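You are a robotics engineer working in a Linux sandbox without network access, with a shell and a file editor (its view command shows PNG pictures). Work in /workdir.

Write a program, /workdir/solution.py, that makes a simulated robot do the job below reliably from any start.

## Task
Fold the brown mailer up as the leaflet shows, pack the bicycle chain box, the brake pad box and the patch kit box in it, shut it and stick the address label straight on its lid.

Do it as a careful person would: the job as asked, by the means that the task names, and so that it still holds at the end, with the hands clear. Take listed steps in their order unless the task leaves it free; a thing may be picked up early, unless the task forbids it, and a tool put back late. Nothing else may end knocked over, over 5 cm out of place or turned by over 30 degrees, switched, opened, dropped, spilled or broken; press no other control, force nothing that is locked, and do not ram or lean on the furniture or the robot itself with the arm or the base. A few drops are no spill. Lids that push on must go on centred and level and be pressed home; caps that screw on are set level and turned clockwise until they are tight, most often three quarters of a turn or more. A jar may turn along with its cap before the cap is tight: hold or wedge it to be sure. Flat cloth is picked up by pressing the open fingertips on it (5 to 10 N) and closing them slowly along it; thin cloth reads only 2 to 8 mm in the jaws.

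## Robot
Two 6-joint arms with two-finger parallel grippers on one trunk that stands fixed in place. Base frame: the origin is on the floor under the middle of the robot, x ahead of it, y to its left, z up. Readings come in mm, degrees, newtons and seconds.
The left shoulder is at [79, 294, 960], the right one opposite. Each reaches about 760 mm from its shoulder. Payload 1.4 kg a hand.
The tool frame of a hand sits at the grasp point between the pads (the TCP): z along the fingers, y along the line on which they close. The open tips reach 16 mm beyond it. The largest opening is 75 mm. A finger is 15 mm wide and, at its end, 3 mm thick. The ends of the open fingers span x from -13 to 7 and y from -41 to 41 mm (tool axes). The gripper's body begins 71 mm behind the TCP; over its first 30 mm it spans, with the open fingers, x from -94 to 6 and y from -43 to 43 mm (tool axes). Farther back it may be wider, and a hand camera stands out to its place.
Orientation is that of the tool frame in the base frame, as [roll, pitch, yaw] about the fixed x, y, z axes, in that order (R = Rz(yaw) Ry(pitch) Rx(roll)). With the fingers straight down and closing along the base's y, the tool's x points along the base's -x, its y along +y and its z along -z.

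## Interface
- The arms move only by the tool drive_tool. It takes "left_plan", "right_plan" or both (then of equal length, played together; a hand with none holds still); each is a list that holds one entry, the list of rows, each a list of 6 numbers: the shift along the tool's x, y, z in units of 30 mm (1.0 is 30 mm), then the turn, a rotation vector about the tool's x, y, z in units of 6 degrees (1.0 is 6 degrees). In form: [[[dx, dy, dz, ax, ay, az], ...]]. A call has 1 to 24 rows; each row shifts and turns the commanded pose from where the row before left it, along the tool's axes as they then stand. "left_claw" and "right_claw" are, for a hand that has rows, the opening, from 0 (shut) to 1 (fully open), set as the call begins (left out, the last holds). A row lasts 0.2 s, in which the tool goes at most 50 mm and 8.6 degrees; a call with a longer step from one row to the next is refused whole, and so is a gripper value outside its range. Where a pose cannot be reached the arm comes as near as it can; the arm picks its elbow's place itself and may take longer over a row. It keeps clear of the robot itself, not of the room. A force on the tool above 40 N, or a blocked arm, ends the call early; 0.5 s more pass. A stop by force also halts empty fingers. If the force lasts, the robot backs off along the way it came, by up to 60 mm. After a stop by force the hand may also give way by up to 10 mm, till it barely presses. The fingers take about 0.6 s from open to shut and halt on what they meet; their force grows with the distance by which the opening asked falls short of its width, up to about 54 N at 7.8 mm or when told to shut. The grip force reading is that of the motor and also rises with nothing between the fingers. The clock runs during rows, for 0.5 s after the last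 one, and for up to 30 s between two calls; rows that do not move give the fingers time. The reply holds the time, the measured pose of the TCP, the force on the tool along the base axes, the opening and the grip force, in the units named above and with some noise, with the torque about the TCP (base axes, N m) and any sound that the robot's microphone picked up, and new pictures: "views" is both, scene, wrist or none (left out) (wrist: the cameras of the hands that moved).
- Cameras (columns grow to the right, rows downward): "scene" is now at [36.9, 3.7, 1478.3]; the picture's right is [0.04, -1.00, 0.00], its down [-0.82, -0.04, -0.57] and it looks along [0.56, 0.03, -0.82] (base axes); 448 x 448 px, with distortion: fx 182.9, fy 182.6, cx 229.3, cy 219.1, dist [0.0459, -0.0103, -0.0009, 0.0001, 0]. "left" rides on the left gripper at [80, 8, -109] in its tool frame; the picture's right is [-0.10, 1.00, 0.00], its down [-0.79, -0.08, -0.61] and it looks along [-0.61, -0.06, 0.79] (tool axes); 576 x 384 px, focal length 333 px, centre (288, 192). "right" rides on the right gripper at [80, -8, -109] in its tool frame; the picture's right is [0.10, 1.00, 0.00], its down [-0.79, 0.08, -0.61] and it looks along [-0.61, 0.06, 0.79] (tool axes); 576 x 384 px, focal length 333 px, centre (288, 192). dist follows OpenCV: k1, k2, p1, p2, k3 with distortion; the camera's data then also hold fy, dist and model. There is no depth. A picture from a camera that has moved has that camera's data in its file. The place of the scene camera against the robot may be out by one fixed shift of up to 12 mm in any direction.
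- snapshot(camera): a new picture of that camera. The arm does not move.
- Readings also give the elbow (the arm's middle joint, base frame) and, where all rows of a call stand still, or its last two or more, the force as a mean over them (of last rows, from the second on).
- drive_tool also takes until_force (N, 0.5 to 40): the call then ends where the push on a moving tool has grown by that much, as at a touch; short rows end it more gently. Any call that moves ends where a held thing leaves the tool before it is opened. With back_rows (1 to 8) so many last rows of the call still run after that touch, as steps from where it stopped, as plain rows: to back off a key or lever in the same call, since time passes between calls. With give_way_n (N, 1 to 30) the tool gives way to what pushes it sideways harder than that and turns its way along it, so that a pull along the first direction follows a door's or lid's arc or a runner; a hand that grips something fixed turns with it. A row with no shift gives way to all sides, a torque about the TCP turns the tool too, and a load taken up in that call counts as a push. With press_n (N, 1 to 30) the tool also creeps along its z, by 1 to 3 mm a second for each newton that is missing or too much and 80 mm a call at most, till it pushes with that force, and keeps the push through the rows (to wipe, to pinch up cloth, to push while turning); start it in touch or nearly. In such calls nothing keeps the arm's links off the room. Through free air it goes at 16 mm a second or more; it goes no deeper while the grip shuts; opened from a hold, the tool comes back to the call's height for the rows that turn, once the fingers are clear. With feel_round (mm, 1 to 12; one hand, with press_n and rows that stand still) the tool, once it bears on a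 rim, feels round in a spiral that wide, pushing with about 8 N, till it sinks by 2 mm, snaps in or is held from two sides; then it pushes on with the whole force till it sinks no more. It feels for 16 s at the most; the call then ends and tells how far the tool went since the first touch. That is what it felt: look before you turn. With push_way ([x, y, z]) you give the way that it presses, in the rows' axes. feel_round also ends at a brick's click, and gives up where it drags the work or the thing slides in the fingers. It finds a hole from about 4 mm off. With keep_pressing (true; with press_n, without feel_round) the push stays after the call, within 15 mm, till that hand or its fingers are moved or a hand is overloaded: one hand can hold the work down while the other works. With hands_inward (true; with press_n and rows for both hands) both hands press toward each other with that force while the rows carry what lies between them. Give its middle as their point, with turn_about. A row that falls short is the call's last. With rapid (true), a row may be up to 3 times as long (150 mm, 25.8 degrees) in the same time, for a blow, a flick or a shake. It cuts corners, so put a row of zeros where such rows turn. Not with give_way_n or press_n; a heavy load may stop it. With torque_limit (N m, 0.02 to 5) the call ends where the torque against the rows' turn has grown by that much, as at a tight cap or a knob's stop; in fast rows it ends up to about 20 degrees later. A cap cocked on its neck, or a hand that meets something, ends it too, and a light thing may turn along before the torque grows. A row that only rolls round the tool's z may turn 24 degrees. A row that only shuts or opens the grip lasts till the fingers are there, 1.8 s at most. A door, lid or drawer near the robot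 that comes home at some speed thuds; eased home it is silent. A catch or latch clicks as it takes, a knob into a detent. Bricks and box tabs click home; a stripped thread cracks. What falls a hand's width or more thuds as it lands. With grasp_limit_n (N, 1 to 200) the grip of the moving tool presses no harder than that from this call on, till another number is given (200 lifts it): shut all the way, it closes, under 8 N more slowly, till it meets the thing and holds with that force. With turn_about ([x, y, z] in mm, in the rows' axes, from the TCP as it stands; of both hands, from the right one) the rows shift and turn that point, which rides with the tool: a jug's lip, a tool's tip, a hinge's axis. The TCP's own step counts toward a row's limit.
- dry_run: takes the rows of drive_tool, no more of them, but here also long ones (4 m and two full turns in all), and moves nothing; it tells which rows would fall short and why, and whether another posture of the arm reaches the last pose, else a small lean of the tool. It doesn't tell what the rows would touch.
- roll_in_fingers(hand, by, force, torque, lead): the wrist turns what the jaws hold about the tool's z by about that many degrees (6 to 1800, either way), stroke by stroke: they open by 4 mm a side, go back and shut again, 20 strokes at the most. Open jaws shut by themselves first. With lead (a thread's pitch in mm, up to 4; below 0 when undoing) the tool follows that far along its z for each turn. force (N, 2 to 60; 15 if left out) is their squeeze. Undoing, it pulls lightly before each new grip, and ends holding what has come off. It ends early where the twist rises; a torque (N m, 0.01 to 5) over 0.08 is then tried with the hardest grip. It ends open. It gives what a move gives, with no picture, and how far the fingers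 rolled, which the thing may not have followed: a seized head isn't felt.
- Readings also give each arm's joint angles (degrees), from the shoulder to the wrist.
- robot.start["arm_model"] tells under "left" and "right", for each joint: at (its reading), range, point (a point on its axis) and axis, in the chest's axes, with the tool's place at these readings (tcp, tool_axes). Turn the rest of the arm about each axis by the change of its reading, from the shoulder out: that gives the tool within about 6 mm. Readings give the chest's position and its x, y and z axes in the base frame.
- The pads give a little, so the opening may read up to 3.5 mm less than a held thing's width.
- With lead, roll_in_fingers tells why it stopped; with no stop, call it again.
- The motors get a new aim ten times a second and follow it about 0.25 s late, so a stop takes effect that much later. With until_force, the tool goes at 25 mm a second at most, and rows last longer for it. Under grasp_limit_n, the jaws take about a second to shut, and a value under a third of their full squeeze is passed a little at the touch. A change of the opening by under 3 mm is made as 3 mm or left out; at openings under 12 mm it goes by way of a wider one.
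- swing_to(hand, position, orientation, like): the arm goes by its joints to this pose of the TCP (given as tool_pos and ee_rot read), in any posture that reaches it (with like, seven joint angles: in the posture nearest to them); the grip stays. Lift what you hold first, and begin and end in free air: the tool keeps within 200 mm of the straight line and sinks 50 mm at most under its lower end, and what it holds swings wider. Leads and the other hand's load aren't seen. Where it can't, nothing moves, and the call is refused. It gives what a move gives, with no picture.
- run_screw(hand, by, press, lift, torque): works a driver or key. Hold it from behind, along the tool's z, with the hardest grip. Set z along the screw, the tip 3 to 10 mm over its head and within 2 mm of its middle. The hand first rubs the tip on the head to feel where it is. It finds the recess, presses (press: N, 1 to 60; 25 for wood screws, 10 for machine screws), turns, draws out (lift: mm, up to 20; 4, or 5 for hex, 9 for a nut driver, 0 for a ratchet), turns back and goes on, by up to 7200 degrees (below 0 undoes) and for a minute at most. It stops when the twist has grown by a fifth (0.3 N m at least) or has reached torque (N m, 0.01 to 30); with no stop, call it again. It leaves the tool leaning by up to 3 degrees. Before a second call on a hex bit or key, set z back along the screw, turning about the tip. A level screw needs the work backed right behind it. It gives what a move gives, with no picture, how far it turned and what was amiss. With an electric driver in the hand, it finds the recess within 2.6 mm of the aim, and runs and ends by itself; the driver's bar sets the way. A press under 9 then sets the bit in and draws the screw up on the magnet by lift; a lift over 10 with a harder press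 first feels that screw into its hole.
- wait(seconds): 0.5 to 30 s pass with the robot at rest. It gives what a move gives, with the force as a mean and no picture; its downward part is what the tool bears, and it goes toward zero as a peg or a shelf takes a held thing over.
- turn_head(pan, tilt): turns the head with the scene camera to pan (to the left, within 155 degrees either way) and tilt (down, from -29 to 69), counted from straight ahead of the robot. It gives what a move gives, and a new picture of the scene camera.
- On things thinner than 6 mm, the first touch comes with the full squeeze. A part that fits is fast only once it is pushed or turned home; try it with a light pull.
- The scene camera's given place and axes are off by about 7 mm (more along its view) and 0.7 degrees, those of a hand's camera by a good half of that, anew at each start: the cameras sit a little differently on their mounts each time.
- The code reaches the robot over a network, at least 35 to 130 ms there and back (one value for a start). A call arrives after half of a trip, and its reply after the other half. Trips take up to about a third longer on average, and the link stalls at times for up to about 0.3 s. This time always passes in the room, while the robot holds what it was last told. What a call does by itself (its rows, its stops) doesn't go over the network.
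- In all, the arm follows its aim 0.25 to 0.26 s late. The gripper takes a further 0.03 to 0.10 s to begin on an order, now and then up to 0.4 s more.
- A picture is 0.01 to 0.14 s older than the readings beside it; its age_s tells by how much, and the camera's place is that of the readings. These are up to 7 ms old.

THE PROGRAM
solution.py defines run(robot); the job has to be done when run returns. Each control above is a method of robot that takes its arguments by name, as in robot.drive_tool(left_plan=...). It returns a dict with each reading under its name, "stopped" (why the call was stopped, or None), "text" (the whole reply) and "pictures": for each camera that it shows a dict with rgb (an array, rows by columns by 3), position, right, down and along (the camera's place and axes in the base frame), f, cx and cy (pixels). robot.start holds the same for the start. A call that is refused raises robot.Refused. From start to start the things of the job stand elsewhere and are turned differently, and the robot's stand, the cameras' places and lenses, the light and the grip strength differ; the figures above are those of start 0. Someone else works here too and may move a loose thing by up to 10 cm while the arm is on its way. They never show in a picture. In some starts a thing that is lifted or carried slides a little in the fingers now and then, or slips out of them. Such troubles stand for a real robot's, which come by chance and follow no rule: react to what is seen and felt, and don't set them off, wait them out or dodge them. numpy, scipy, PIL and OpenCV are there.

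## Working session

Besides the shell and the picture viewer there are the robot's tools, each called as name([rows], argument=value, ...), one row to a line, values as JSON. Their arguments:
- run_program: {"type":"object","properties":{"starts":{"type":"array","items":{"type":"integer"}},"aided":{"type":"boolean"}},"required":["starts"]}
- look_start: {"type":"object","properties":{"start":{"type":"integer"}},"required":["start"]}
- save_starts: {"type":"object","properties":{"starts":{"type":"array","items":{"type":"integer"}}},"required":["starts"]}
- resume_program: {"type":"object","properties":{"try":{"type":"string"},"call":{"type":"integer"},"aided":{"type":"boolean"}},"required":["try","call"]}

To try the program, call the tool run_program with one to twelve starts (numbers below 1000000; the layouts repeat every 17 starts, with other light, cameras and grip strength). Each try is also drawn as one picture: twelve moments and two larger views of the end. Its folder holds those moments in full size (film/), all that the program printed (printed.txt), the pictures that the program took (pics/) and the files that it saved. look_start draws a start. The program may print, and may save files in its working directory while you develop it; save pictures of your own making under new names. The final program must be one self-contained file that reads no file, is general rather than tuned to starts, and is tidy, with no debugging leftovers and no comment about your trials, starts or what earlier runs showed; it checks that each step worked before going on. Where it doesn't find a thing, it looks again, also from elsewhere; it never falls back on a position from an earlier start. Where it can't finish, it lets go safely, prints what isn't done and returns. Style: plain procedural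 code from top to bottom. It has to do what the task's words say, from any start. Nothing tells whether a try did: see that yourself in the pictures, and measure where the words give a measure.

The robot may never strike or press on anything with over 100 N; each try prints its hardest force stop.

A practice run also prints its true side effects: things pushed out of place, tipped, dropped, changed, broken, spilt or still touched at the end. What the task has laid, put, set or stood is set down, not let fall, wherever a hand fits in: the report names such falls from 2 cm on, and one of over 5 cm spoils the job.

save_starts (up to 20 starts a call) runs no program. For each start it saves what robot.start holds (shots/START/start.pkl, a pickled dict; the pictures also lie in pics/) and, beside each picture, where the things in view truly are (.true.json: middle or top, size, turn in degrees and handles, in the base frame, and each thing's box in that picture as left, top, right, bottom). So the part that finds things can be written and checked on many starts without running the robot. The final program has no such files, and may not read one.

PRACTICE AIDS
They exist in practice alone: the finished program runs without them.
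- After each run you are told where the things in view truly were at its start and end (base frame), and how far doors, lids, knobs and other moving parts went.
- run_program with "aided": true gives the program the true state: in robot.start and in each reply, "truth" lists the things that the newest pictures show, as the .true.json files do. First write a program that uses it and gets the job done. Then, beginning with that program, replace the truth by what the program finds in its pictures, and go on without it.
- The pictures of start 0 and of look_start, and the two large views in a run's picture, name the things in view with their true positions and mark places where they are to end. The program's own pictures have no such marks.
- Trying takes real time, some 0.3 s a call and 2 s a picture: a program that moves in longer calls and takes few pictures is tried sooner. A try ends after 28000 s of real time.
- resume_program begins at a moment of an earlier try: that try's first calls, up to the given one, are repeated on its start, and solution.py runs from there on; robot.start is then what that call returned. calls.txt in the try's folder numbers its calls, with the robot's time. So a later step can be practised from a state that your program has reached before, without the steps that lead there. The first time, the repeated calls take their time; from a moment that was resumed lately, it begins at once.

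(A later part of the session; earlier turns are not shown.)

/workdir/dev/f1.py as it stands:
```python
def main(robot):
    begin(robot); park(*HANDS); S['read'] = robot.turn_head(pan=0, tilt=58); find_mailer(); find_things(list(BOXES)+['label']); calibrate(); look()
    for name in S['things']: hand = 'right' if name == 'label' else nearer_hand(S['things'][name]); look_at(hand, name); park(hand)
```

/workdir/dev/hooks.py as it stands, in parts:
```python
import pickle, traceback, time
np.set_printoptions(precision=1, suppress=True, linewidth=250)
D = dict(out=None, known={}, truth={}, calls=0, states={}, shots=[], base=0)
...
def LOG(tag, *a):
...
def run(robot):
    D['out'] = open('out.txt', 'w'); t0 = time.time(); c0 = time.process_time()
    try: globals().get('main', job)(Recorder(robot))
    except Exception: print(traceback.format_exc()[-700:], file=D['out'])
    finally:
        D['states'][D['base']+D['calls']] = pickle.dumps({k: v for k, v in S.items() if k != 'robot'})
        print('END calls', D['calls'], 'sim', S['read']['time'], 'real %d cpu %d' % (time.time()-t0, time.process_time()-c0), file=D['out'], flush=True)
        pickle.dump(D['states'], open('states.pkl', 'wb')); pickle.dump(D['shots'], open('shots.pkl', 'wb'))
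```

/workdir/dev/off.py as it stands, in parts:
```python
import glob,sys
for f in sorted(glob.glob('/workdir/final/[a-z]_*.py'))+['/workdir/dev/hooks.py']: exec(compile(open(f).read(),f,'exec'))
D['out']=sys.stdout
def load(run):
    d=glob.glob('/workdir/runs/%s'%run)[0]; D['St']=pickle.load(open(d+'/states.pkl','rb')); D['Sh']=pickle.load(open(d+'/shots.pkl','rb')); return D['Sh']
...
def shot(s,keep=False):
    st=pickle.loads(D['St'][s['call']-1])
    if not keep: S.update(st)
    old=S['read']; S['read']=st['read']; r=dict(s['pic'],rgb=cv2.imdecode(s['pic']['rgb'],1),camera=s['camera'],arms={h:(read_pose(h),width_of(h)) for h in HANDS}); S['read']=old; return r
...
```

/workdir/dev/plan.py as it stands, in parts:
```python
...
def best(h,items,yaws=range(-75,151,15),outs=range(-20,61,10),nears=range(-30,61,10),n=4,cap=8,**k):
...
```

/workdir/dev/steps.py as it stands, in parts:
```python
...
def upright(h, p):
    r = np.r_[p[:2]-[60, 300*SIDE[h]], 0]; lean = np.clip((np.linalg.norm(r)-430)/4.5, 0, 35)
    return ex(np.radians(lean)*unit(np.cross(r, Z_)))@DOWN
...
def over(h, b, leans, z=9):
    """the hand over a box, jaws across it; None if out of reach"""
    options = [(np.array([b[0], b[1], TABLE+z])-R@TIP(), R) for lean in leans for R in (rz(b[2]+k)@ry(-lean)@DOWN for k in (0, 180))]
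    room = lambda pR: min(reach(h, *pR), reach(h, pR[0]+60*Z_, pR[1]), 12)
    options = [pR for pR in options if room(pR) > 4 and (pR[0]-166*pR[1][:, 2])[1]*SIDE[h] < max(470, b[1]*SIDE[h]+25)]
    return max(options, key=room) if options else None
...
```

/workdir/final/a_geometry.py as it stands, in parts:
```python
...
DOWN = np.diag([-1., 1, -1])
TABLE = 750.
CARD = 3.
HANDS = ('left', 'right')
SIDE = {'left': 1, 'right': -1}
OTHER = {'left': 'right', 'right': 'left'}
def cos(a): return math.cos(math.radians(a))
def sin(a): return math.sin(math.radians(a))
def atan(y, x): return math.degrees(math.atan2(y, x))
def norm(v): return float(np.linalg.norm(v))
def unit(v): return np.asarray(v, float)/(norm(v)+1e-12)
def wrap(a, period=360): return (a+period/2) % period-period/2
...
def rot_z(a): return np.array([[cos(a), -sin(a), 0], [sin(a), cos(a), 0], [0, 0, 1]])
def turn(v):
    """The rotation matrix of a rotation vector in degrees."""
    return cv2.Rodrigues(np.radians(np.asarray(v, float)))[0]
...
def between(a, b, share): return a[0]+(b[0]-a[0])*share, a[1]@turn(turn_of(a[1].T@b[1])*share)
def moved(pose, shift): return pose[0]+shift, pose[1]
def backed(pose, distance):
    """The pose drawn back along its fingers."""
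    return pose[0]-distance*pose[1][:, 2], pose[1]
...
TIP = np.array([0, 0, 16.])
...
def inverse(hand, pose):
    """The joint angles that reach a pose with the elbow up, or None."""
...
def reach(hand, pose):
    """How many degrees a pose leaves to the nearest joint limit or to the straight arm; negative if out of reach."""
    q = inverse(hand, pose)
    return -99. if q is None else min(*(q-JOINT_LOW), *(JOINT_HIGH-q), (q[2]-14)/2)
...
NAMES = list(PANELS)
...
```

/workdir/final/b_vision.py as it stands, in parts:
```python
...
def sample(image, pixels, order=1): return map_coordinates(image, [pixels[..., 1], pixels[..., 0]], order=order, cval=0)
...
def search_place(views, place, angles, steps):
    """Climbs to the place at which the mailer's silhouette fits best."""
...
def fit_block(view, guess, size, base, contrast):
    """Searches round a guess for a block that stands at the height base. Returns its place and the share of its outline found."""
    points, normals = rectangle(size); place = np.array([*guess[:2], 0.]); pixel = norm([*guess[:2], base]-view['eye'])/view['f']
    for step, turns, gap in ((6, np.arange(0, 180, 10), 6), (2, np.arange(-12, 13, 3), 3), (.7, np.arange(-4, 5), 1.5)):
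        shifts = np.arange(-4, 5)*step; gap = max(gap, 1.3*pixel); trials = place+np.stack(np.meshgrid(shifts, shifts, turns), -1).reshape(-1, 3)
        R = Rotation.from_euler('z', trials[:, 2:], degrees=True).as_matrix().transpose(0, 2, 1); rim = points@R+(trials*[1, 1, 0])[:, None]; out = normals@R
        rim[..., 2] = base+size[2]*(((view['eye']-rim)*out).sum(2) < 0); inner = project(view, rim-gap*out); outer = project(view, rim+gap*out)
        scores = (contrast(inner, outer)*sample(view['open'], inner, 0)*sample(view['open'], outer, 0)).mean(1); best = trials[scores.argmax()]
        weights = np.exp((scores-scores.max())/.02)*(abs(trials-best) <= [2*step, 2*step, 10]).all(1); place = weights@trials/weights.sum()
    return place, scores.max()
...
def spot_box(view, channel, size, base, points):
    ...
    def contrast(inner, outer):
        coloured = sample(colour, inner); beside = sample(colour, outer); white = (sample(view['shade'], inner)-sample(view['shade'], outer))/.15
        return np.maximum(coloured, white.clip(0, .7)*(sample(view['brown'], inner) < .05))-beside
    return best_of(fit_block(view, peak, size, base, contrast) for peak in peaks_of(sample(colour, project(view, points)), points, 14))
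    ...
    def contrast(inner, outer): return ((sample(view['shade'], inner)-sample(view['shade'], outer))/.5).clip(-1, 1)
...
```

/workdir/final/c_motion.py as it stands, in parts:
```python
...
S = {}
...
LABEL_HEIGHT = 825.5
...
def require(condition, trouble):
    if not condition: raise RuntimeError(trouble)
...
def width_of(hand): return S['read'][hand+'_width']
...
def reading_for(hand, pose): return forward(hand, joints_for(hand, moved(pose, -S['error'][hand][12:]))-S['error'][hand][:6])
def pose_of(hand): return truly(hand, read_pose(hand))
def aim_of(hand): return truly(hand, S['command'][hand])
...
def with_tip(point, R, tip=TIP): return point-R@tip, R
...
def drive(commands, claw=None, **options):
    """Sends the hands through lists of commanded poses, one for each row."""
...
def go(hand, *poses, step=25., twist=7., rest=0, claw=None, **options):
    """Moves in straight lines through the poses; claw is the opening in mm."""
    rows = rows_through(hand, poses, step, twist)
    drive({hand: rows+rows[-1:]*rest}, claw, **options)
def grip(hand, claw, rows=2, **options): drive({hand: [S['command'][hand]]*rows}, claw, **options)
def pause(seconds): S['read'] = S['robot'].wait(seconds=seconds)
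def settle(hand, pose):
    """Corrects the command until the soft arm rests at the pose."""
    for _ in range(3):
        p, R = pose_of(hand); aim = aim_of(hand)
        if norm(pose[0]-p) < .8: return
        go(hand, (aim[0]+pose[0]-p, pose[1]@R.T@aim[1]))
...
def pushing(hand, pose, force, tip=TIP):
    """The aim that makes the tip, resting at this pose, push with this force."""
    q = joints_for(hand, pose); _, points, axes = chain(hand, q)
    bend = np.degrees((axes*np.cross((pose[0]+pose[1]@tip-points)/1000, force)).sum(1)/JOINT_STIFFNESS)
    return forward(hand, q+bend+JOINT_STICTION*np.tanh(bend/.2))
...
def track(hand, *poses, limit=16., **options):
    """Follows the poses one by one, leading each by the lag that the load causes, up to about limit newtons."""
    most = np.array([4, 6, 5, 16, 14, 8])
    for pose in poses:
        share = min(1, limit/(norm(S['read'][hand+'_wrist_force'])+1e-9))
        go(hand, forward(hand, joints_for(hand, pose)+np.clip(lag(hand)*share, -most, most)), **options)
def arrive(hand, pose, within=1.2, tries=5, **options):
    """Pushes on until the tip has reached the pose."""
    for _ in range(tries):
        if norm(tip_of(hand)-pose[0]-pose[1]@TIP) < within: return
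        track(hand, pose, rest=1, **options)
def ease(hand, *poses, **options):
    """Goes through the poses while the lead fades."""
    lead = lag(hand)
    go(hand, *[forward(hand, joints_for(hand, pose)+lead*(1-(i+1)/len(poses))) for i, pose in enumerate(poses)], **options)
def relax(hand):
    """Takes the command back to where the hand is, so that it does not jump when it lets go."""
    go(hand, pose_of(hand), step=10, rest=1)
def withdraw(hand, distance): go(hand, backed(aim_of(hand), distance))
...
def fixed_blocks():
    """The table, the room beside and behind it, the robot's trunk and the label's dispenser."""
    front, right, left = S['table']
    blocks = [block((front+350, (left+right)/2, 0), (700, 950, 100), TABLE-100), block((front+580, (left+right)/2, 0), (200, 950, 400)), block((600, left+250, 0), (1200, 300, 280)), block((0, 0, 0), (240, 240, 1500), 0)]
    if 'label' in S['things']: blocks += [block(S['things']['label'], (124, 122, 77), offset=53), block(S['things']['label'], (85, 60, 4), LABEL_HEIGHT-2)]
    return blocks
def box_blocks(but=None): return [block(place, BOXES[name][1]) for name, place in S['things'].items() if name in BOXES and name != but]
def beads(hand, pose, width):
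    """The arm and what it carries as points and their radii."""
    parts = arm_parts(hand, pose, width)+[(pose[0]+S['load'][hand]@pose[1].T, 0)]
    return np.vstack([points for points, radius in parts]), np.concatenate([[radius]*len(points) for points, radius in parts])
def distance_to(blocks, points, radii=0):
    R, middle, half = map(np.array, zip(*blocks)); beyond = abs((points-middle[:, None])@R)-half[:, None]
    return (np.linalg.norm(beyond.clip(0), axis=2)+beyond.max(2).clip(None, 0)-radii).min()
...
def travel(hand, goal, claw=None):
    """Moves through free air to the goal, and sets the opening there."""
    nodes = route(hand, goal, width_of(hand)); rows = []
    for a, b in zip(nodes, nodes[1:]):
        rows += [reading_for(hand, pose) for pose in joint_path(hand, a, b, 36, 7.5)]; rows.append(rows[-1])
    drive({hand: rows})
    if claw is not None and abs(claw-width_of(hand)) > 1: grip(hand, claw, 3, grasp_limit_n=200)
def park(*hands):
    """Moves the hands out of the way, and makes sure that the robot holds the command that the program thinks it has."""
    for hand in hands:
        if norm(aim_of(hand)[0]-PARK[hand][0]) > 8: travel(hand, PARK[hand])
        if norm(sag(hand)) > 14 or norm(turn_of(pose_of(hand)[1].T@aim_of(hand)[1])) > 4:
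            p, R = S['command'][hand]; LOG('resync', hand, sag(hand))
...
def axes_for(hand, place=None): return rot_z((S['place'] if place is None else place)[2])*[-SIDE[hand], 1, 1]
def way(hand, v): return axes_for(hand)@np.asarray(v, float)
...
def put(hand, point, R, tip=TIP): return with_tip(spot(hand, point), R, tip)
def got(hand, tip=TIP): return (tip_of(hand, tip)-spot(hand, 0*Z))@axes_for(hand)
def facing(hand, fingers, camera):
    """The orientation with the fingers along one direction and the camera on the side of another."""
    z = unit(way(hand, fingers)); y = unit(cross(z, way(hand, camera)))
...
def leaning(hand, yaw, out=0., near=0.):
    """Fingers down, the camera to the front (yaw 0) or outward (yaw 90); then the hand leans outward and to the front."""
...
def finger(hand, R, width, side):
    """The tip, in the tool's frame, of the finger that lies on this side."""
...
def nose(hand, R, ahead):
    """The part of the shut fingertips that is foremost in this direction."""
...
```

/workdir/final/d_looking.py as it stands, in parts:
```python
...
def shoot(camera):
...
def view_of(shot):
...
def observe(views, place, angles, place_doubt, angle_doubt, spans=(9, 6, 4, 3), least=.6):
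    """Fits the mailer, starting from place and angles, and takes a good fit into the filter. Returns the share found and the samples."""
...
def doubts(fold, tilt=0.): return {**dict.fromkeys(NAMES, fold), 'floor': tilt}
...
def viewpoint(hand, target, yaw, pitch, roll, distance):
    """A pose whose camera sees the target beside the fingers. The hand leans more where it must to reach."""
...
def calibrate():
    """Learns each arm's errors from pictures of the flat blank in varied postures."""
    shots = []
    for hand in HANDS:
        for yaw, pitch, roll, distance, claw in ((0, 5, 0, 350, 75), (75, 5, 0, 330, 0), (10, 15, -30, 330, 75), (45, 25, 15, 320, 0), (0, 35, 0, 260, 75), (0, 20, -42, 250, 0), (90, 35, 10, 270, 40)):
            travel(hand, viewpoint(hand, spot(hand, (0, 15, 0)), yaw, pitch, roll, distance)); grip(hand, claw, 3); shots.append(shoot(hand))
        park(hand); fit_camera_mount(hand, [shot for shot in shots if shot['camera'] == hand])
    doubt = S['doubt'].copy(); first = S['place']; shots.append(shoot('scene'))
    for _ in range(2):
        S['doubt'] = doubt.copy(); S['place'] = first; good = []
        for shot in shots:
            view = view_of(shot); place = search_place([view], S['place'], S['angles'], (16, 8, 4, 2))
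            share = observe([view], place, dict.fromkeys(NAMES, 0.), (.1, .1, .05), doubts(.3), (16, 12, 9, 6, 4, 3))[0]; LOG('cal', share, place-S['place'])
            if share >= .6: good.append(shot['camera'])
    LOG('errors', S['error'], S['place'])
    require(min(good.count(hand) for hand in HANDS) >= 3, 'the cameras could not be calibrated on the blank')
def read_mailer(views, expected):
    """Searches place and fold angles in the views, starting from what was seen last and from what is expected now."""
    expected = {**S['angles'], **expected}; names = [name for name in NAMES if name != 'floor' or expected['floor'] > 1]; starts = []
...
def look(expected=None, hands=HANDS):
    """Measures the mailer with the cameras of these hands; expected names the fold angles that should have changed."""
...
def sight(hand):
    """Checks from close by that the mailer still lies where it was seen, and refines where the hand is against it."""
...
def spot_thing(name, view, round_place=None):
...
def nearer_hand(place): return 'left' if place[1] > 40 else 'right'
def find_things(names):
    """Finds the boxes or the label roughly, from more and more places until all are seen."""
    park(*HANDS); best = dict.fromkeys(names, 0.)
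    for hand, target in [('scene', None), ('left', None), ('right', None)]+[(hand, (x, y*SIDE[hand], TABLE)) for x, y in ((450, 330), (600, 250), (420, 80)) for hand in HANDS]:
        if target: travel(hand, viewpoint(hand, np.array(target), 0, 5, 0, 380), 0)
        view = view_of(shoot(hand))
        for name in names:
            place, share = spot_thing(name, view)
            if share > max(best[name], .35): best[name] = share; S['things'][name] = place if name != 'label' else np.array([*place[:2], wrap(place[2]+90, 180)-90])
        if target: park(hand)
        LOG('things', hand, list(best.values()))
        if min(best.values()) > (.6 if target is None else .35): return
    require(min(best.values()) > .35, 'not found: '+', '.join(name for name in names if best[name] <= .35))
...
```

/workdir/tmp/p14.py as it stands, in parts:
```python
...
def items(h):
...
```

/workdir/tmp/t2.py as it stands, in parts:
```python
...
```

```bash
cd /workdir; python3 - <<'E'
s=open('final/b_vision.py').read()
s=s.replace("scores = (contrast(inner, outer)*sample(view['open'], inner, 0)*sample(view['open'], outer, 0)).mean(1); best = trials[scores.argmax()]",
"seen = sample(view['open'], inner, 0)*sample(view['open'], outer, 0); scores = (contrast(inner, outer)*seen).sum(1)/(.6*seen.sum(1)+.4*len(points)); best = trials[scores.argmax()]")
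s=s.replace("white.clip(0, .7)","white.clip(0, .9)")
open('final/b_vision.py','w').write(s)
s=open('final/d_looking.py').read()
s=s.replace('''            view = view_of(shot); place = search_place([view], S['place'], S['angles'], (16, 8, 4, 2))
            share = observe([view], place, dict.fromkeys(NAMES, 0.), (.1, .1, .05), doubts(.3), (16, 12, 9, 6, 4, 3))[0]; LOG('cal', share, place-S['place'])
            if share >= .6: good.append(shot['camera'])
''','''            view = view_of(shot)
            for steps in ((), (8, 4, 2), (32, 16, 8, 4, 2)):
                place = search_place([view], S['place'], S['angles'], steps)
                if observe([view], place, dict.fromkeys(NAMES, 0.), (.1, .1, .05), doubts(.3), (20, 14, 9, 6, 4, 3), .72)[0] >= .72:
                    good.append(shot['camera'])
                    break
''').replace("LOG('errors', S['error'], S['place'])","LOG('errors', len(good), *S['error'].values(), S['place'])")
a=s.index('def find_things'); 
s=s[:a]+'''def keep_thing(name, place): S['things'][name] = np.array([place[0], place[1], wrap(place[2]+90, 180)-90])
def find_things(names):
    """Finds the boxes or the label roughly, from more and more places until all are seen well."""
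    park(*HANDS); best = dict.fromkeys(names, .33); sweeps = [(hand, (x, y*SIDE[hand], TABLE)) for x, y in ((400, 360), (540, 300), (340, 200), (560, 100), (520, 440)) for hand in HANDS]
    for hand, target in [('scene', None), ('left', None), ('right', None)]+sweeps:
        unsure = [name for name in names if best[name] < (.7 if name == 'label' else .58)]
        if not unsure: return
        if target: travel(hand, viewpoint(hand, np.array(target), 0, 5, 0, 380), 0)
        view = view_of(shoot(hand))
        for name in unsure:
            place, share = spot_thing(name, view)
            if share > best[name]: best[name] = share; keep_thing(name, place)
        if target: park(hand)
        LOG('things', hand, list(best.values()))
    require(min(best.values()) > .33, 'not found: '+', '.join(name for name in names if best[name] <= .33))
def look_at(hand, name):
    """Measures a box or the label from close by."""
    for attempt, (yaw, distance) in enumerate(((0, 290), (25, 330), (0, 310), (-25, 330))):
        if attempt == 2: find_things([name])
        place = S['things'][name]; height = LABEL_HEIGHT if name == 'label' else TABLE+15; heading = -SIDE[hand]*atan(place[1]-300*SIDE[hand], place[0]-60)
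        travel(hand, viewpoint(hand, np.array([*place[:2], height]), heading+yaw, 15 if name == 'label' else 0, 0, distance), 0)
        seen, share = spot_thing(name, view_of(shoot(hand)), place); LOG('look at', name, seen, share)
        if share > .4: keep_thing(name, seen)
        if share > (.75 if name == 'label' else .6): return S['things'][name]
    require(False, 'the '+name+' could not be measured')
'''
open('final/d_looking.py','w').write(s)
s=open('dev/hooks.py').read()
s=s.replace("print(traceback.format_exc()[-700:], file=D['out'])","print('CRASH', [(f.name, f.lineno) for f in traceback.extract_tb(sys.exc_info()[2])[-5:]], repr(sys.exc_info()[1])[:200], file=D['out'])").replace("import pickle, traceback, time","import pickle, traceback, time, sys")
open('dev/hooks.py','w').write(s)
E
python3 tmp/t2.py 2>&1 | grep -v "^start" | cut -c1-260; sed -i 's/find_things(list(BOXES)+\[.label.\]); calibrate(); look()/calibrate(); find_things(list(BOXES)+["label"]); look()/' dev/f1.py; python3 - <<'E'
exec(open('/workdir/dev/off.py').read()); ims=[]
Sh=[s for s in load('079_start6') if 'calibrate' in s['by']]
for i in range(7,14):
    shot(Sh[i]); print(pose_of('right')[0], inverse('right',pose_of('right')), reach('right',pose_of('right')), round(distance_to(fixed_blocks(),*beads('right',pose_of('right'),75))))
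print(S['things'])
E
```

```text
0 mount left [74 0 74 0 75 0 40] [-0. -0. -0.2 -1.2 -4.6 -0.9] 1.2 
0 mount right [75 0 75 0 75 0 40] [ 0. -0.1 0.1 1.4 -0.8 -0. ] 53.3 
0 errors 15 [-0.4 0.3 -0.1 0.3 0.4 2. -0.2 0.3 -0.1 -0.7 -5.3 -0.7 1. 2.8 0.2] [ 0.1 0.5 -0.3 -1.7 -1.1 -0.7 0.3 -0.4 0. 1.1 -0. -0.8 -4.5 -2.1 1.5] [ 0.6 0.1 0.1 8.8 -2.7 -14.6] [427.3 17.1 -75.3] 

[0.4 0.3 0.4 0.3 0.2 0.4 0.2 0.2 0.2 0.5 0.6 0.4 3.8 3.  1.6 0.4 0.4 0.4 0.3 0.2 0.4 0.2 0.2 0.2 0.5 0.6 0.5 3.8 3.  1.7 0.4 0.4 0.4 4.9 5.9 4.4 3.5 3.5 0.4]
0 mount left [74 0 74 0 74 0 40] [ 0. 0. -0.1 -0.7 0.6 3.3] 1.1 
0 mount right [74 0 74 0 74 0 40] [-0. -0.1 0.5 -1.3 0.7 1.4] 1.3 
0 errors 15 [-0.6 -0.1 0.6 1.8 -0.8 0.2 0.1 0.2 0. -0.8 0. 3.3 3.8 0.8 0. ] [ 0.2 0.7 -0.1 0.3 1.2 -0.3 -0.6 -0.6 0.3 0.1 1.9 2.1 -3.8 -1.1 1. ] [ -0.7 -0.3 0.6 0.3 0.9 -12. ] [ 536.3 146.6 -221.5] 

[0.4 0.3 0.4 0.3 0.2 0.3 0.2 0.2 0.2 0.4 0.6 0.4 3.8 3.  1.6 0.4 0.4 0.5 0.4 0.2 0.3 0.2 0.2 0.2 0.4 0.6 0.4 3.8 3.  2.2 0.3 0.4 0.4 4.7 5.4 4.3 3.5 3.9 0.4]
[364.  137.8 894.1] [ 59.3  54.8  44.7  64.  115.2  55.3] 15.330266500057533 -3
[483.1   5.9 892.3] [ 33.7  50.5  52.4  58.1  73.9 -38.5] 19.212940348449564 72
[442.5  28.4 894.3] [31.6 41.5 72.7 41.3 67.5 22.5] 29.326430472311976 77
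[413.3  93.2 892.4] [ 52.9  59.2  36.8  66.2 107.5   8. ] 11.408634420160151 16
[432.1 139.8 835.5] [ 54.5  65.   40.2  52.6 117.6  48.9] 13.085984929999853 11
[471.3  59.5 822.1] [31.2 47.8 85.8  7.8 64.  32.9] 35.923700275436566 33
[495.6  28.1 833.7] [ 33.6  47.3  75.1  28.2  68.  -47. ] 30.572553834835738 61
{'bicycle chain box': array([550.9, 428.3,  66.7]), 'brake pad box': array([621.9, 312.8,  78.5]), 'patch kit box': array([ 441.7, -163.4,   41. ]), 'label': array([ 654.7, -227.9,  -86.4])}
```

```bash
cd /workdir; sed -i 's/(240, 240, 1500)/(160, 160, 1500)/' final/c_motion.py; cat > final/e_walls.py <<'E'
#: Holding the mailer down and moving it
TIP_EDGE = np.array([5, 0, 16.])
CREASES = {'front': np.array([0, -49.2, 1.5]), 'back': np.array([0, 49.2, 1.5]), 'side': np.array([88.4, 0, 1.5])}
def rising(wall, a):
    """The direction in which a wall points when it is folded up by a."""
    return {'front': -Y, 'back': Y, 'side': X}[wall]*cos(a)+Z*sin(a)
def expect(angles): S['angles'] = {**S['angles'], **angles}
def press(hand, point, R, force, tip=TIP, height=45):
    """Holds the mailer down at a point with the shut fingertips."""
    travel(hand, put(hand, point+height*Z, R, tip), 0); sight(hand); pose = put(hand, point, R, tip)
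    go(hand, moved(pose, 8*Z), pose, pushing(hand, pose, -force*Z, tip), step=8, rest=1); S['held'][hand] = pose
def release(hand, height=50):
    pose = S['held'].pop(hand); go(hand, pose, moved(pose, height*Z), step=12)
def hold_flap(hand): press(hand, np.array([114, 12, 3]), facing(hand, (-.533, .308, -.788), (-.5, -.866, 0)), 28, height=25)
def hold_floor(hand): press(hand, np.array([21, -3, 3]), leaning(hand, 90, 35, 7), 22)
def slide(goal, force=8.):
    """Drags the mailer toward a place, at most 35 degrees round, with a fingertip of each hand."""
    start = S['place']; change = (goal-start)*1.12; change[2] = np.clip(wrap(goal[2]-start[2])*1.12, -35, 35); change[:2] *= min(1, 150/(norm(change[:2])+1))
    across = 125*X if S['angles']['back'] > 20 else rot_z(-start[2]-change[2]/2)@(-105*Y)
    def touch(hand, share, R):
        place = start+change*share
        return with_tip(np.array([*place[:2], TABLE+CARD])-SIDE[hand]*rot_z(place[2])@across, R)
    blocks = fixed_blocks()+box_blocks(); turned = {}
    for hand in HANDS:
        options = [turn([-SIDE[hand]*out, -near, 0])@rot_z(-SIDE[hand]*yaw)@DOWN for near in (0, 12, 24, 36) for out in (15, 25) for yaw in (90, 60, 30)]
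        turned[hand] = max(options, key=lambda R: min(min(reach(hand, touch(hand, share, R)), 7, distance_to(blocks, *beads(hand, moved(touch(hand, share, R), 30*Z), 0))/4) for share in (0, .5, 1)))
        travel(hand, moved(touch(hand, 0, turned[hand]), 45*Z), 0)
    sight('left'); count = int((norm(change[:2])+2.2*abs(change[2]))/10)+2; paths = {}
    for hand, R in turned.items():
        def dragging(share, pull):
            ahead = touch(hand, share+.5, R)[0]-touch(hand, share-.5, R)[0]
            return pushing(hand, touch(hand, share, R), force*(.55*pull*unit(ahead)*min(1, norm(ahead)/10)-Z))
        poses = [moved(touch(hand, 0, R), z*Z) for z in (35, 25, 16, 8, 0)]+[dragging(0, 0)]*3+[dragging(share, 1) for share in np.linspace(0, 1, count)]
        poses += [dragging(1, 1), dragging(1, 0)]+[moved(touch(hand, 1, R), z*Z) for z in (0, 10, 25, 45)]
        rows = [reading_for(hand, pose) for pose in poses]; paths[hand] = [row for a, b in zip([S['command'][hand]]+rows, rows) for row in (between(a, b, .5), b)]
    drive(paths); S['place'] = start+change/1.12; park(*HANDS); look()
def misplaced(goal, distance=14, angle=4): return norm((S['place']-goal)[:2]) > distance or abs(wrap(S['place'][2]-goal[2])) > angle
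def bring_to(goal, distance=14, angle=4):
    for _ in range(8):
        if not misplaced(goal, distance, angle): return
        slide(goal)
    require(not misplaced(goal, 2*distance, 2*angle), 'the mailer could not be moved to a place to work on it')
#: The front and back walls. Card springs back by two fifths, so each crease is bent far past square
def tip_up():
    """With the back wall held down, lifts the front edge by friction so that the floor stays tilted."""
    hand = 'right'; force = 7.5; pivot = np.array([62, 49.2, 0])
    press('left', np.array([28, 96, 3]), facing('left', (-.761, -.204, -.616), X), 22, TIP_EDGE)
    R = facing(hand, (0, sin(6.5), -cos(6.5)), X); tip = finger(hand, R, 50, -Y)
    def arc(a, r): return put(hand, pivot+r*rising('front', a), R, tip)
    def push(a, r, inward, up): return pushing(hand, arc(a, r), way(hand, -inward*(rising('front', a)+.2*X)+up*rising('front', a+90)), tip)
    def radius(): return norm((got(hand, tip)-pivot)[1:])
    travel(hand, moved(arc(0, 162), 35*Z), 50); sight(hand)
    go(hand, moved(arc(0, 162), 6*Z), push(0, 162, 0, -2), step=8, rest=1)
    go(hand, push(0, 155, 1, -2), push(0, 155, .6*force, -2), step=6, rest=1)
    go(hand, push(0, radius(), force, -2), step=6, rest=1)
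    for a in range(6, 47, 8): go(hand, push(a, radius(), force, 1.5 if a > 8 else .7), step=5)
    LOG('@tipped', hand, tip); pause(2); r = radius()
    go(hand, *[push(46-22*share, r, force*(1-share), 1.5*(1-share)) for share in (.25, .5, .75, 1)], arc(24, r+22), step=6)
    look({'floor': 24}, (hand,))
def wall_hand(hand, along, slant): return facing(hand, -cos(slant)*along-sin(slant)*X, cos(slant)*X-sin(slant)*along)
def on_wall(hand, wall, a, out, up, slant):
    """The pose that pinches a wall folded by a, this far out to the side and up from its crease."""
    sideways = np.interp(a, [120, 160], [0, -25]); edge = cos(sideways)*X+sin(sideways)*rising(wall, a+90); along = rising(wall, a)
    return put(hand, CREASES[wall]+85*X+(out-85)*edge+up*along, facing(hand, -cos(slant)*along-sin(slant)*edge, cos(slant)*edge-sin(slant)*along))
def bend_pinched(hand, wall, hold, first, most, force, places):
    """Bends a pinched wall to the angle most and eases it back, moving the mailer through the two places meanwhile."""
    def bent(a, down): return pushing(hand, on_wall(hand, wall, a, *hold), -down*Z)
    def angle():
        normal = pose_of(hand)[1][:, 1]@axes_for(hand)
        return atan(-normal@rising(wall, 0), normal[2]) % 180
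    start = S['place']; path = []; a = most
    for share in np.linspace(0, 1, 11):
        S['place'] = start+(places[0]-start)*min(1, 1.6*share); path.append(bent(first+(most-first)*share, force*share**2))
    go(hand, *path, twist=5, rest=1)
    for _ in range(3):
        if abs(most-angle()) > 1.5: a += most-angle(); go(hand, bent(a, force), rest=1)
    LOG('@bent', hand, angle()); pause(3); path = []
    for share in np.linspace(0, 1, 8):
        S['place'] = places[0]+(places[1]-places[0])*max(0, 2*share-1); path.append(bent(a+(.585*most+2-a)*min(1, 1.3*share), 0))
    go(hand, *path, rest=1); relax(hand); grip(hand, 30, 3); withdraw(hand, 70)
def raise_walls():
    """Tilts the floor up, takes the front wall and stands the mailer on its back wall, which bends both creases."""
    bring_to(S['stages']['flat']); tip_up(); hand = 'right'; tilt = S['angles']['floor']
    require(tilt > 14, 'the front edge did not stay up')
    def carrying(a, wall=None):
        along = rising('front', np.interp(a, [20, 55, 90, 112], [45, 66, 92, 112]) if wall is None else wall)
        return put(hand, CREASES['back']+55*X+98.4*rising('front', a)+28*along, wall_hand(hand, along, 35))
    def taking(): return put(hand, CREASES['back']+55*X+126.4*rising('front', tilt), wall_hand(hand, rising('front', 48), 35))
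    travel(hand, backed(taking(), 70), 40); sight(hand); go(hand, taking(), step=12); settle(hand, taking()); grip(hand, 0, 5)
    track(hand, *[carrying(a) for a in (22, 34, 46, 58, 70, 80, 90, 98, 105, 105)]); LOG('@stood', hand); pause(3)
    ease(hand, *[carrying(a) for a in (95, 80, 66)], step=12); expect({'floor': 66})
    release('left', 20); go('left', put('left', (110, 96, 80), aim_of('left')[1], TIP_EDGE)); park('left')
    go(hand, *[carrying(a, 70) for a in (50, 35, 20, 10, 5)], step=12); S['place'] = S['stages']['stood']; expect({'floor': 0})
    go(hand, carrying(5, 70), carrying(0, 70), step=8, twist=3, rest=1)
    bend_pinched(hand, 'front', (55, 28, 35), 70, 85, 4, [S['place']]*2); expect({'front': 47, 'back': 50}); park(hand); look()
def fold_back():
    """Pinches the back wall by its left ear and bends it over."""
    bring_to(S['stages']['stood'], 35, 9); hand = 'left'; rest = S['angles']['back']; a = max(rest, 52); hold = (97, 42, 57)
    def taking(): return moved(on_wall(hand, 'back', a, *hold), way(hand, 80*(rising('back', rest)-rising('back', a)))*[1, 1, .3])
    travel(hand, backed(taking(), 50), 40); sight(hand); settle(hand, backed(taking(), 50)); track(hand, backed(taking(), 25), taking()); grip(hand, 0, 5)
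    bend_pinched(hand, 'back', hold, a, 152, 7, [S['stages']['over'], S['stages']['work']-[2, -4, 6]]); expect({'back': 84}); park(hand); look()
def fold_front():
    """Pushes the front wall over with a fingertip while the other hand holds a side flap."""
    bring_to(S['stages']['work']); hold_flap('left'); hand = 'right'; R = wall_hand(hand, rising('front', 45), 25); first = min(S['angles']['front']-18, 70)
    def behind(a): return put(hand, CREASES['front']-45*X+46*rising('front', a)-4.5*rising('front', a+90), R)
    travel(hand, backed(behind(first), 50), 0); sight(hand); go(hand, behind(first), step=12)
    track(hand, *[behind(a) for a in np.linspace(first, 151, 9)[1:]]); arrive(hand, behind(151)); LOG('@front', hand); pause(3)
    ease(hand, *[behind(a) for a in np.linspace(151, 85, 6)[1:]], step=10); go(hand, behind(70), backed(behind(70), 50))
    expect({'front': 87, **{hand+' front ear': -13 for hand in HANDS}}); park(hand); release('left', 25); park('left'); look()
#: The ears. Each row of a table gives a fold angle and how the hand leans there
EAR_LEANS = {'back': [(0, 0, 55, 0), (60, 0, 55, 0), (100, -20, 50, 15), (135, -32, 48, 30)], 'front': [(0, -45, 42, 26), (70, -30, 48, 22), (145, -30, 50, 20)]}
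def lean_from(table, hand, a):
    angles, *leans = zip(*table)
    return leaning(hand, *[np.interp(a, angles, column) for column in leans])
def fold_ear(hand, wall):
    def behind(a):
        inward = rising(wall, S['angles'][wall]+90); outside = sin(a)*X-cos(a)*inward; R = lean_from(EAR_LEANS[wall], hand, a)
        return put(hand, CREASES[wall]+85*X+15*rising(wall, S['angles'][wall])+35*(cos(a)*X+sin(a)*inward)+1.5*outside, R, nose(hand, R, -outside))
    first = min(S['angles'][hand+' '+wall+' ear']-25, 20); first = min(first, -36) if first < -10 else first
    travel(hand, backed(behind(first), 55), 0); sight(hand); go(hand, behind(first), step=12)
    go(hand, *[behind(a) for a in np.linspace(first+24, 131, 9)], step=5); track(hand, behind(146)); arrive(hand, behind(146), 2); LOG('@ear', hand); pause(2)
    ease(hand, *[behind(a) for a in (122, 98, 75)], step=10); go(hand, behind(60), backed(behind(60), 55)); expect({hand+' '+wall+' ear': 81})
def open_ears(hand): return [wall for wall in ('back', 'front') if S['angles'][hand+' '+wall+' ear'] < 58]
def fold_ears(hand):
    bring_to(S['stages']['work']); hold_flap(OTHER[hand])
    for wall in open_ears(hand): fold_ear(hand, wall)
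    park(hand); release(OTHER[hand], 25); park(OTHER[hand]); look()
E
cat > final/f_sides.py <<'E'
#: The side walls: outer wall, top strip and inner wall, whose tab locks in a slot of the floor
ROLL = ((89, 78, 36), (89, 95, 35), (89, 112, 35), (89, 126, 36), (89, 138, 39), (89, 149, 42), (90, 158, 42))
def side_hand(hand, out, near=37): return facing(hand, (-sin(out)*cos(near), sin(near), -cos(out)*cos(near)), (-sin(out)*sin(near), -cos(near), -cos(out)*sin(near)))
def side_angles(hand): return [S['angles'][hand+' '+part] for part in ('outer', 'top', 'inner')]
def expect_side(hand, *angles): expect(dict(zip([hand+' '+part for part in ('outer', 'top', 'inner')], angles)))
def locked(hand):
    outer, top, inner = side_angles(hand)
    return outer > 82 and top+inner > 160
def catch_side(hand, force=6.):
    """Lifts the flat flap's edge by friction, so that it stays far enough off the table for a fingertip."""
    R = side_hand(hand, 6.5, 32); tip = finger(hand, R, 50, X)+5*X; pivot = np.array([147, -18, 0.])
    def ray(a): return rising('side', a)
    def arc(a, r): return put(hand, pivot+r*ray(a), R, tip)
    def push(a, r, load): return pushing(hand, arc(a, r), way(hand, load), tip)
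    def polar():
        x, _, z = got(hand, tip)-pivot
        return atan(z, x), math.hypot(x, z)
    travel(hand, moved(arc(0, 67), 40*Z), 50); sight(hand)
    go(hand, moved(arc(0, 67), 6*Z), push(0, 67, -2*Z), step=8, rest=1)
    go(hand, push(0, 59, -X-2*Z), push(0, 59, -.6*force*X-2*Z), step=6, rest=1)
    go(hand, push(0, polar()[1], -force*X-2*Z), step=6, rest=1)
    for _ in range(10):
        a, r = polar()
        if a > 30: break
        go(hand, push(max(a, 0)+(9 if a < 5 else 13 if a < 20 else 10), r, -force*ray(a+3)+(.7+a/22)*ray(a+90)), step=5)
    LOG('@caught', hand, tip); pause(1.5)
    go(hand, push(a-8, r, -.7*force*ray(a-8)), push(a-16, r, -.4*force*ray(a-16)), arc(a-22, r), arc(a-26, r+20), put(hand, (235, -18, 60), R, tip), step=7)
    look({hand+' top': 6, hand+' inner': 12}, (hand,))
def edge_of(hand):
    """Where the side flap's free edge is."""
    outer, top, inner = side_angles(hand)
    return CREASES['side']+55.2*rising('side', outer)+6.7*rising('side', outer+top)+53.5*rising('side', outer+top+inner)
def sweep_side(hand):
    """Goes under the lifted edge, raises the flap against the ears and pushes it over them, which breaks the top creases."""
    def at(x, z, out, width=0):
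        R = side_hand(hand, out, 30)
        return put(hand, (x, -3, z), R, finger(hand, R, width, -X))
    def arc(r, a, out): return at(88.4+r*cos(a), 1.5+r*sin(a), out)
    travel(hand, at(225, 45, 50), 0); sight(hand); go(hand, at(216, 8, 50), at(197, 8, 50), step=10, rest=1)
    go(hand, arc(104, 14, 50), arc(98, 28, 50), arc(86, 44, 46), arc(76, 60, 38), arc(72, 76, 28), step=7, rest=1); settle(hand, arc(72, 82, 25)); LOG('@raised', hand)
    for x, z, width in ((86, 72, 0), (78, 70, 0), (71, 68, 14), (64, 66, 28), (56, 63, 36)): track(hand, at(x, z, 25, width), at(x, z, 25, width), claw=width, limit=11)
    LOG('@swept', hand); pause(1)
    ease(hand, at(71, 68, 25, 14), at(90, 72, 25), claw=0, step=7); go(hand, at(110, 70, 30), at(150, 55, 40), at(200, 45, 45), step=10)
    look({hand+' outer': 35, hand+' top': 40, hand+' inner': 25}, (hand,))
def raise_side(hand):
    """Lifts the outer wall with one finger of the open hand, the other finger passing over the inner wall."""
    def under(r, a, out, width=75):
        R = side_hand(hand, out)
        return put(hand, CREASES['side']+r*rising('side', a), R, finger(hand, R, width, X))
    travel(hand, backed(under(72, 3, 50), 75), 75); sight(hand); go(hand, under(72, 3, 50), step=12, rest=1); LOG('@low', hand)
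    track(hand, under(60, 3, 50), under(51, 4, 50), limit=8); arrive(hand, under(51, 4, 50), 2, 2, limit=8)
    track(hand, under(49, 14, 50), under(49, 26, 52), under(48, 42, 54), under(48, 58, 56), step=7, limit=10)
    track(hand, under(48, 72, 58), under(48, 83, 58), limit=8); arrive(hand, under(48, 83, 58), 2, 2, limit=8)
    track(hand, under(43, 84, 54, 62), claw=62, rest=1, limit=8); LOG('@up', hand)
def rolling(hand, outer, fold, depth):
    """The pose and opening with one fingertip on the outer wall and one on the inner, depth mm past the top."""
    outside = CREASES['side']+38*rising('side', outer)+3.2*rising('side', outer-90)
    inside = CREASES['side']+55.2*rising('side', outer)+6.7*rising('side', outer+fold/2)+depth*rising('side', outer+fold)+3.2*rising('side', outer+fold-90)
    outside[2] = min(outside[2], inside[2]); span = inside-outside; width = norm(span)-3.4; R = side_hand(hand, atan(span[2], -span[0]), 40)
    return put(hand, outside+3*Y, R, finger(hand, R, width, X)), width
def roll_side(hand, stages):
    for stage in stages:
        pose, width = rolling(hand, *stage); track(hand, pose, claw=width, rest=1, limit=9)
    LOG('@rolled', hand)
def draw_walls(hand):
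    """Presses on both ears of this side and closes the jaws a little, which draws the front and back walls upright."""
    R = leaning(hand, 90, 15, 1); x = 85+27*cos(np.mean([S['angles'][hand+' '+wall+' ear'] for wall in ('front', 'back')]))
    def on_ears(inward, z, force): return pushing(hand, put(hand, (x-inward, 0, z), R), -force*Z)
    release(hand, 65); go(hand, put(hand, (x+10, -5, 90), R)); go(hand, on_ears(0, 70, 0), claw=66, rest=1); settle(hand, on_ears(0, 66, 0))
    go(hand, on_ears(0, 55, 0), on_ears(2, 54, 18), step=7, rest=1); S['held'][hand] = put(hand, (x, 0, 50), R)
    for width, z, inward in ((58, 53, 5), (51, 51, 8), (46, 50, 10)): go(hand, on_ears(inward, z, 18), claw=width, rest=1)
    LOG('@drawn', hand)
def lock_side(hand):
    """Squeezes the double wall shut and pushes its tab down into the slot. Returns whether the wall closed."""
    pose = rolling(hand, 90, 178, 41)[0]
    for _ in range(3):
        go(hand, pose, claw=0, rest=6, grasp_limit_n=200); LOG('@squeezed', hand); closed = width_of(hand) < 9.6
        if closed: break
        grip(hand, width_of(hand)+3, 3)
    if closed:
        for depth in (4, 8, 10): go(hand, moved(pose, -depth*Z), claw=0, rest=3, grasp_limit_n=8)
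    relax(hand); grip(hand, 22, 3, grasp_limit_n=200); LOG('@locked', hand); withdraw(hand, 60)
    return closed
def fold_side(hand):
    holder = OTHER[hand]; bring_to(S['stages']['work'], 25, 7); hold_floor(holder)
    for _ in range(3):
        if edge_of(hand)[2] < 11: catch_side(hand)
    require(edge_of(hand)[2] > 9, 'the side flap did not stay up')
    if sum(side_angles(hand)[1:]) < 45: sweep_side(hand)
    raise_side(hand); roll_side(hand, ROLL[:3])
    if not locked(holder): draw_walls(holder)
    roll_side(hand, ROLL[3:])
    if lock_side(hand): expect_side(hand, 90, 82, 98); expect({hand+' front ear': 90, hand+' back ear': 90})
    else: expect_side(hand, 65, 65, 70)
    park(hand); release(holder, 70); park(holder); look()
def seat_side(hand):
    """Presses on a double wall's top so that its tab goes fully home."""
    def above(z, force=0): return pushing(hand, put(hand, (84, 0, z), leaning(hand, 90, 0, 10)), -force*Z)
    travel(hand, above(80), 0); sight(hand); go(hand, above(68), rest=1); settle(hand, above(66))
    go(hand, above(60), above(58, 10), above(58, 20), step=6, rest=3); LOG('@seated', hand); go(hand, above(60), above(100), step=10); park(hand)
E
grep -l "sweep(" dev/e*.py; cat dev/e35.py dev/e34.py | cut -c1-260; grep -A14 "MARK caught\|MARK swept" runs/060*/out.txt runs/059*/out.txt | cut -c1-190 | sed -E 's/runs.0(..)_start12.out.txt./\1 /; s/ (l|r)(fe|be|lw)=[-0-9]+//g; s/ r(ow|wt|iw)=[0-9]+//g' | head -50
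```

```text
def main(robot):
    again(robot,'059_start12',383); h='left'
    p,R=aim(h); go({h:[(p+[0,0,50],R)]}); park(h)
    side_up(h); mark('sideup')
    if true('low') < 70: return
    roll(h,ROLL); mark('rolled')
    if true('liw')+true('lwt') < 130: return
    lock(h); mark('locked'); full('locked')
    if true('liw')+true('lwt') < 175: return
    park(h); lift('right', 70); park('right'); look('scene'); mark('parked')
    seat(['left']); park('left'); seat(['right']); park('right'); full('end'); mark('end')
def main(robot):
    again(robot,'057_start12',383); h='left'; lift('right',70); park('right'); park('left'); look('scene')
    hold_floor('right'); mark('held')
    side_up(h); mark('sideup')
    roll(h,ROLL); mark('rolled')
    if true('liw')+true('lwt') < 80: return
    peg(h); mark('pegged')
    if true('liw')+true('lwt') < 130: return
    lock(h); mark('locked'); full('locked')
    if true('liw')+true('lwt') < 175: return
    park(h); lift('right', 70); park('right'); look('scene'); mark('parked')
    seat(['left']); park('left'); seat(['right']); park('right'); full('end'); mark('end')
59 MARK caught 361
59 SOUND heard: click
59 raised [96.9 -1.4 74.7] [-0.3 -0.2 -1. ] bw=88 fw=88 liw=4 lwt=48 B[410  85 751] -91 t0
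59 push 86 72 [86.9 -3.8 71.6] [ 0.2 -0.1  1.2] bw=88 fw=88 liw=4 B[410  85 751] -91 t0
59 push 78 70 [77.5 -1.4 69.4] [0.  0.4 0.6] bw=88 fw=88 liw=4 B[410  85 751] -91 t0
59 push 71 68 [71.5 -2.8 67. ] [-0.6  0.8 -0.7] bw=88 fw=88 liw=4 B[410  85 751] -91 t0
59 push 64 66 [64.3 -3.4 66.1] [-0.4 -0.5 -0.5] bw=88 fw=88 lwt=48 B[410  85 751] -91 t0
59 push 56 63 [55.8 -3.8 61.4] [-0.9 -1.2  0.5] bw=88 fw=88 lwt=48 B[410  86 751] -91 t0
59 MARK sideup 383
59 roll 95 [90.6  5.6 43.6] [ 0.2 -0.1  0. ] bw=88 fw=88 liw=4 lwt=48 B[410  86 751] -91 t0
59 roll 112 [93.1  2.  37.5] [-0.4 -0.2 -0.6] bw=88 fw=89 liw=4 lwt=48 B[410  86 751] -91 t0
59 roll 126 [92.5  2.5 39.8] [-0.1 -0.1 -1.8] bw=88 fw=89 liw=4 lwt=48 B[410  86 751] -91 t0
59 roll 138 [92.8  3.7 34. ] [-0.9  1.  -0.2] bw=88 fw=89 liw=4 lwt=48 B[410  86 751] -91 t0
59 roll 149 [89.6  6.5 27.9] [ 0.8 -0.3  0.1] bw=88 fw=89 liw=4 lwt=48 B[410  86 751] -91 t0
59 roll 158 [88.6  8.  24.5] [-0.6 -0.3 -2.8] bw=88 fw=89 liw=4 lwt=48 B[410  86 751] -91 t0
```

```bash
cd /workdir; for r in 059 060; do cat runs/$r*/out.txt | grep -v "^   \|SOUND\|MARK" | sed -E 's/ (r(fe|be|lw|ow|wt|iw)|llw|bw|fw|l|tf)=[-0-9]+//g; s/ B\[.*//; s/\[ ?[-0-9. ]+\] ([a-z]+=)/\1/2' | cut -c1-120 | head -$([ $r = 059 ] && echo 10 || echo 22); done; grep -n "def side_up" -A12 runs/059*/solution.py | cut -c1-200 | head -0
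```

```text
box [417.8  83.6 -91.2] lbe=69 lfe=68
top [194.7 -22.3  28.8] [-8.5  2.6 -1.3] lbe=69 lfe=68 liw=16 lwt=16
out [233.7 -18.5  57.4] [-0.6 -0.4  0.8] lfe=68 liw=4 lwt=4
raised [96.9 -1.4 74.7] [-0.3 -0.2 -1. ] lbe=69 lfe=69 liw=4 lwt=48
push 86 72 [86.9 -3.8 71.6] [ 0.2 -0.1  1.2] lbe=69 lfe=69 liw=4
push 78 70 [77.5 -1.4 69.4] [0.  0.4 0.6] lbe=69 lfe=69 liw=4
push 71 68 [71.5 -2.8 67. ] [-0.6  0.8 -0.7] lbe=69 lfe=69 liw=4
push 64 66 [64.3 -3.4 66.1] [-0.4 -0.5 -0.5] lbe=69 lfe=69 lwt=48
push 56 63 [55.8 -3.8 61.4] [-0.9 -1.2  0.5] lbe=69 lfe=69 lwt=48
roll 95 [90.6  5.6 43.6] [ 0.2 -0.1  0. ] lbe=69 lfe=69 liw=4 lwt=48
low [160.3  -1.9   5.7] [-0.7 -0.8 -0.6] lbe=69 lfe=69 liw=4 lwt=48
under [140.    1.3   4.9] [-2.6  0.2  0.5] lbe=69 lfe=69 liw=4 low=10 lwt=48
raise [138.5   1.4  10. ] [-2.9 -1.3  5.3] lbe=70 lfe=69 liw=4 low=16 lwt=48
raise [135.2   0.2  20. ] [-2.3 -2.   4.6] lbe=71 lfe=71 liw=4 low=26 lwt=48
raise [119.1  -1.6  38.2] [-1.1 -0.9  3.5] lbe=85 lfe=85 liw=4 low=56 lwt=48
raise [109.7  -2.4  43.4] [-2.9 -2.3  1.6] lbe=87 lfe=87 liw=4 low=69 lwt=48
raised [93.6  0.5 49.7] [-1.2  0.   0.6] lbe=90 lfe=90 liw=4 low=90 lwt=48
over [93.2  2.2 45.9] [-2.9 -0.3  1.2] lbe=90 lfe=90 liw=4 low=90 lwt=48
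roll 78 [92.5  5.  42.1] [-2.   0.4  1.5] lbe=90 lfe=90 liw=6 low=90 lwt=64
roll 95 [92.   5.1 41.2] [-1.4  0.2 -0.9] lbe=90 lfe=90 liw=9 low=90 lwt=79
roll 112 [90.8  4.5 41.2] [-0.6 -0.1 -0.2] lbe=90 lfe=90 liw=11 low=90 lwt=95
roll 126 [90.2  3.7 43.3] [-1.1  0.8 -2.8] lbe=90 lfe=90 liw=18 low=90 lwt=99
roll 138 [90.   5.2 36.2] [-1.2  1.5 -3.8] lbe=90 lfe=90 liw=34 low=90 lwt=99
roll 149 [90.7  4.4 24.3] [ 0.1 -0.3 -3.7] lbe=90 lfe=90 liw=52 low=90 lwt=99
roll 158 [91.6  4.9 23.7] [-0.1  2.1 -8.2] lbe=90 lfe=90 liw=59 low=90 lwt=99
squeeze 8.4 [85.3  5.6 24.2] [ 0.1  3.1 -6.4] lbe=90 lfe=90 liw=111 low=90 lwt=70
open [85.7  6.  24.3] [0.4 0.7 0.2] lbe=89 lfe=90 liw=109 low=90 lwt=70
free [ 84.6 -31.4  70.1] [-0.1 -1.1  2.4] lbe=89 lfe=89 liw=109 low=90 lwt=70
FULL locked lbe=89 lfe=89 liw=109 low=90 lwt=70
box [417.8  82.6 -91.2] lfe=89 liw=109 low=90 lwt=70
seat [84.6 -3.4 59.8] [ -0.5   1.1 -21.4] liw=107 low=90 lwt=71
seat [82.8 -4.4 53.1] [ -1.4   1.1 -19.7] liw=107 low=90 lwt=70
```

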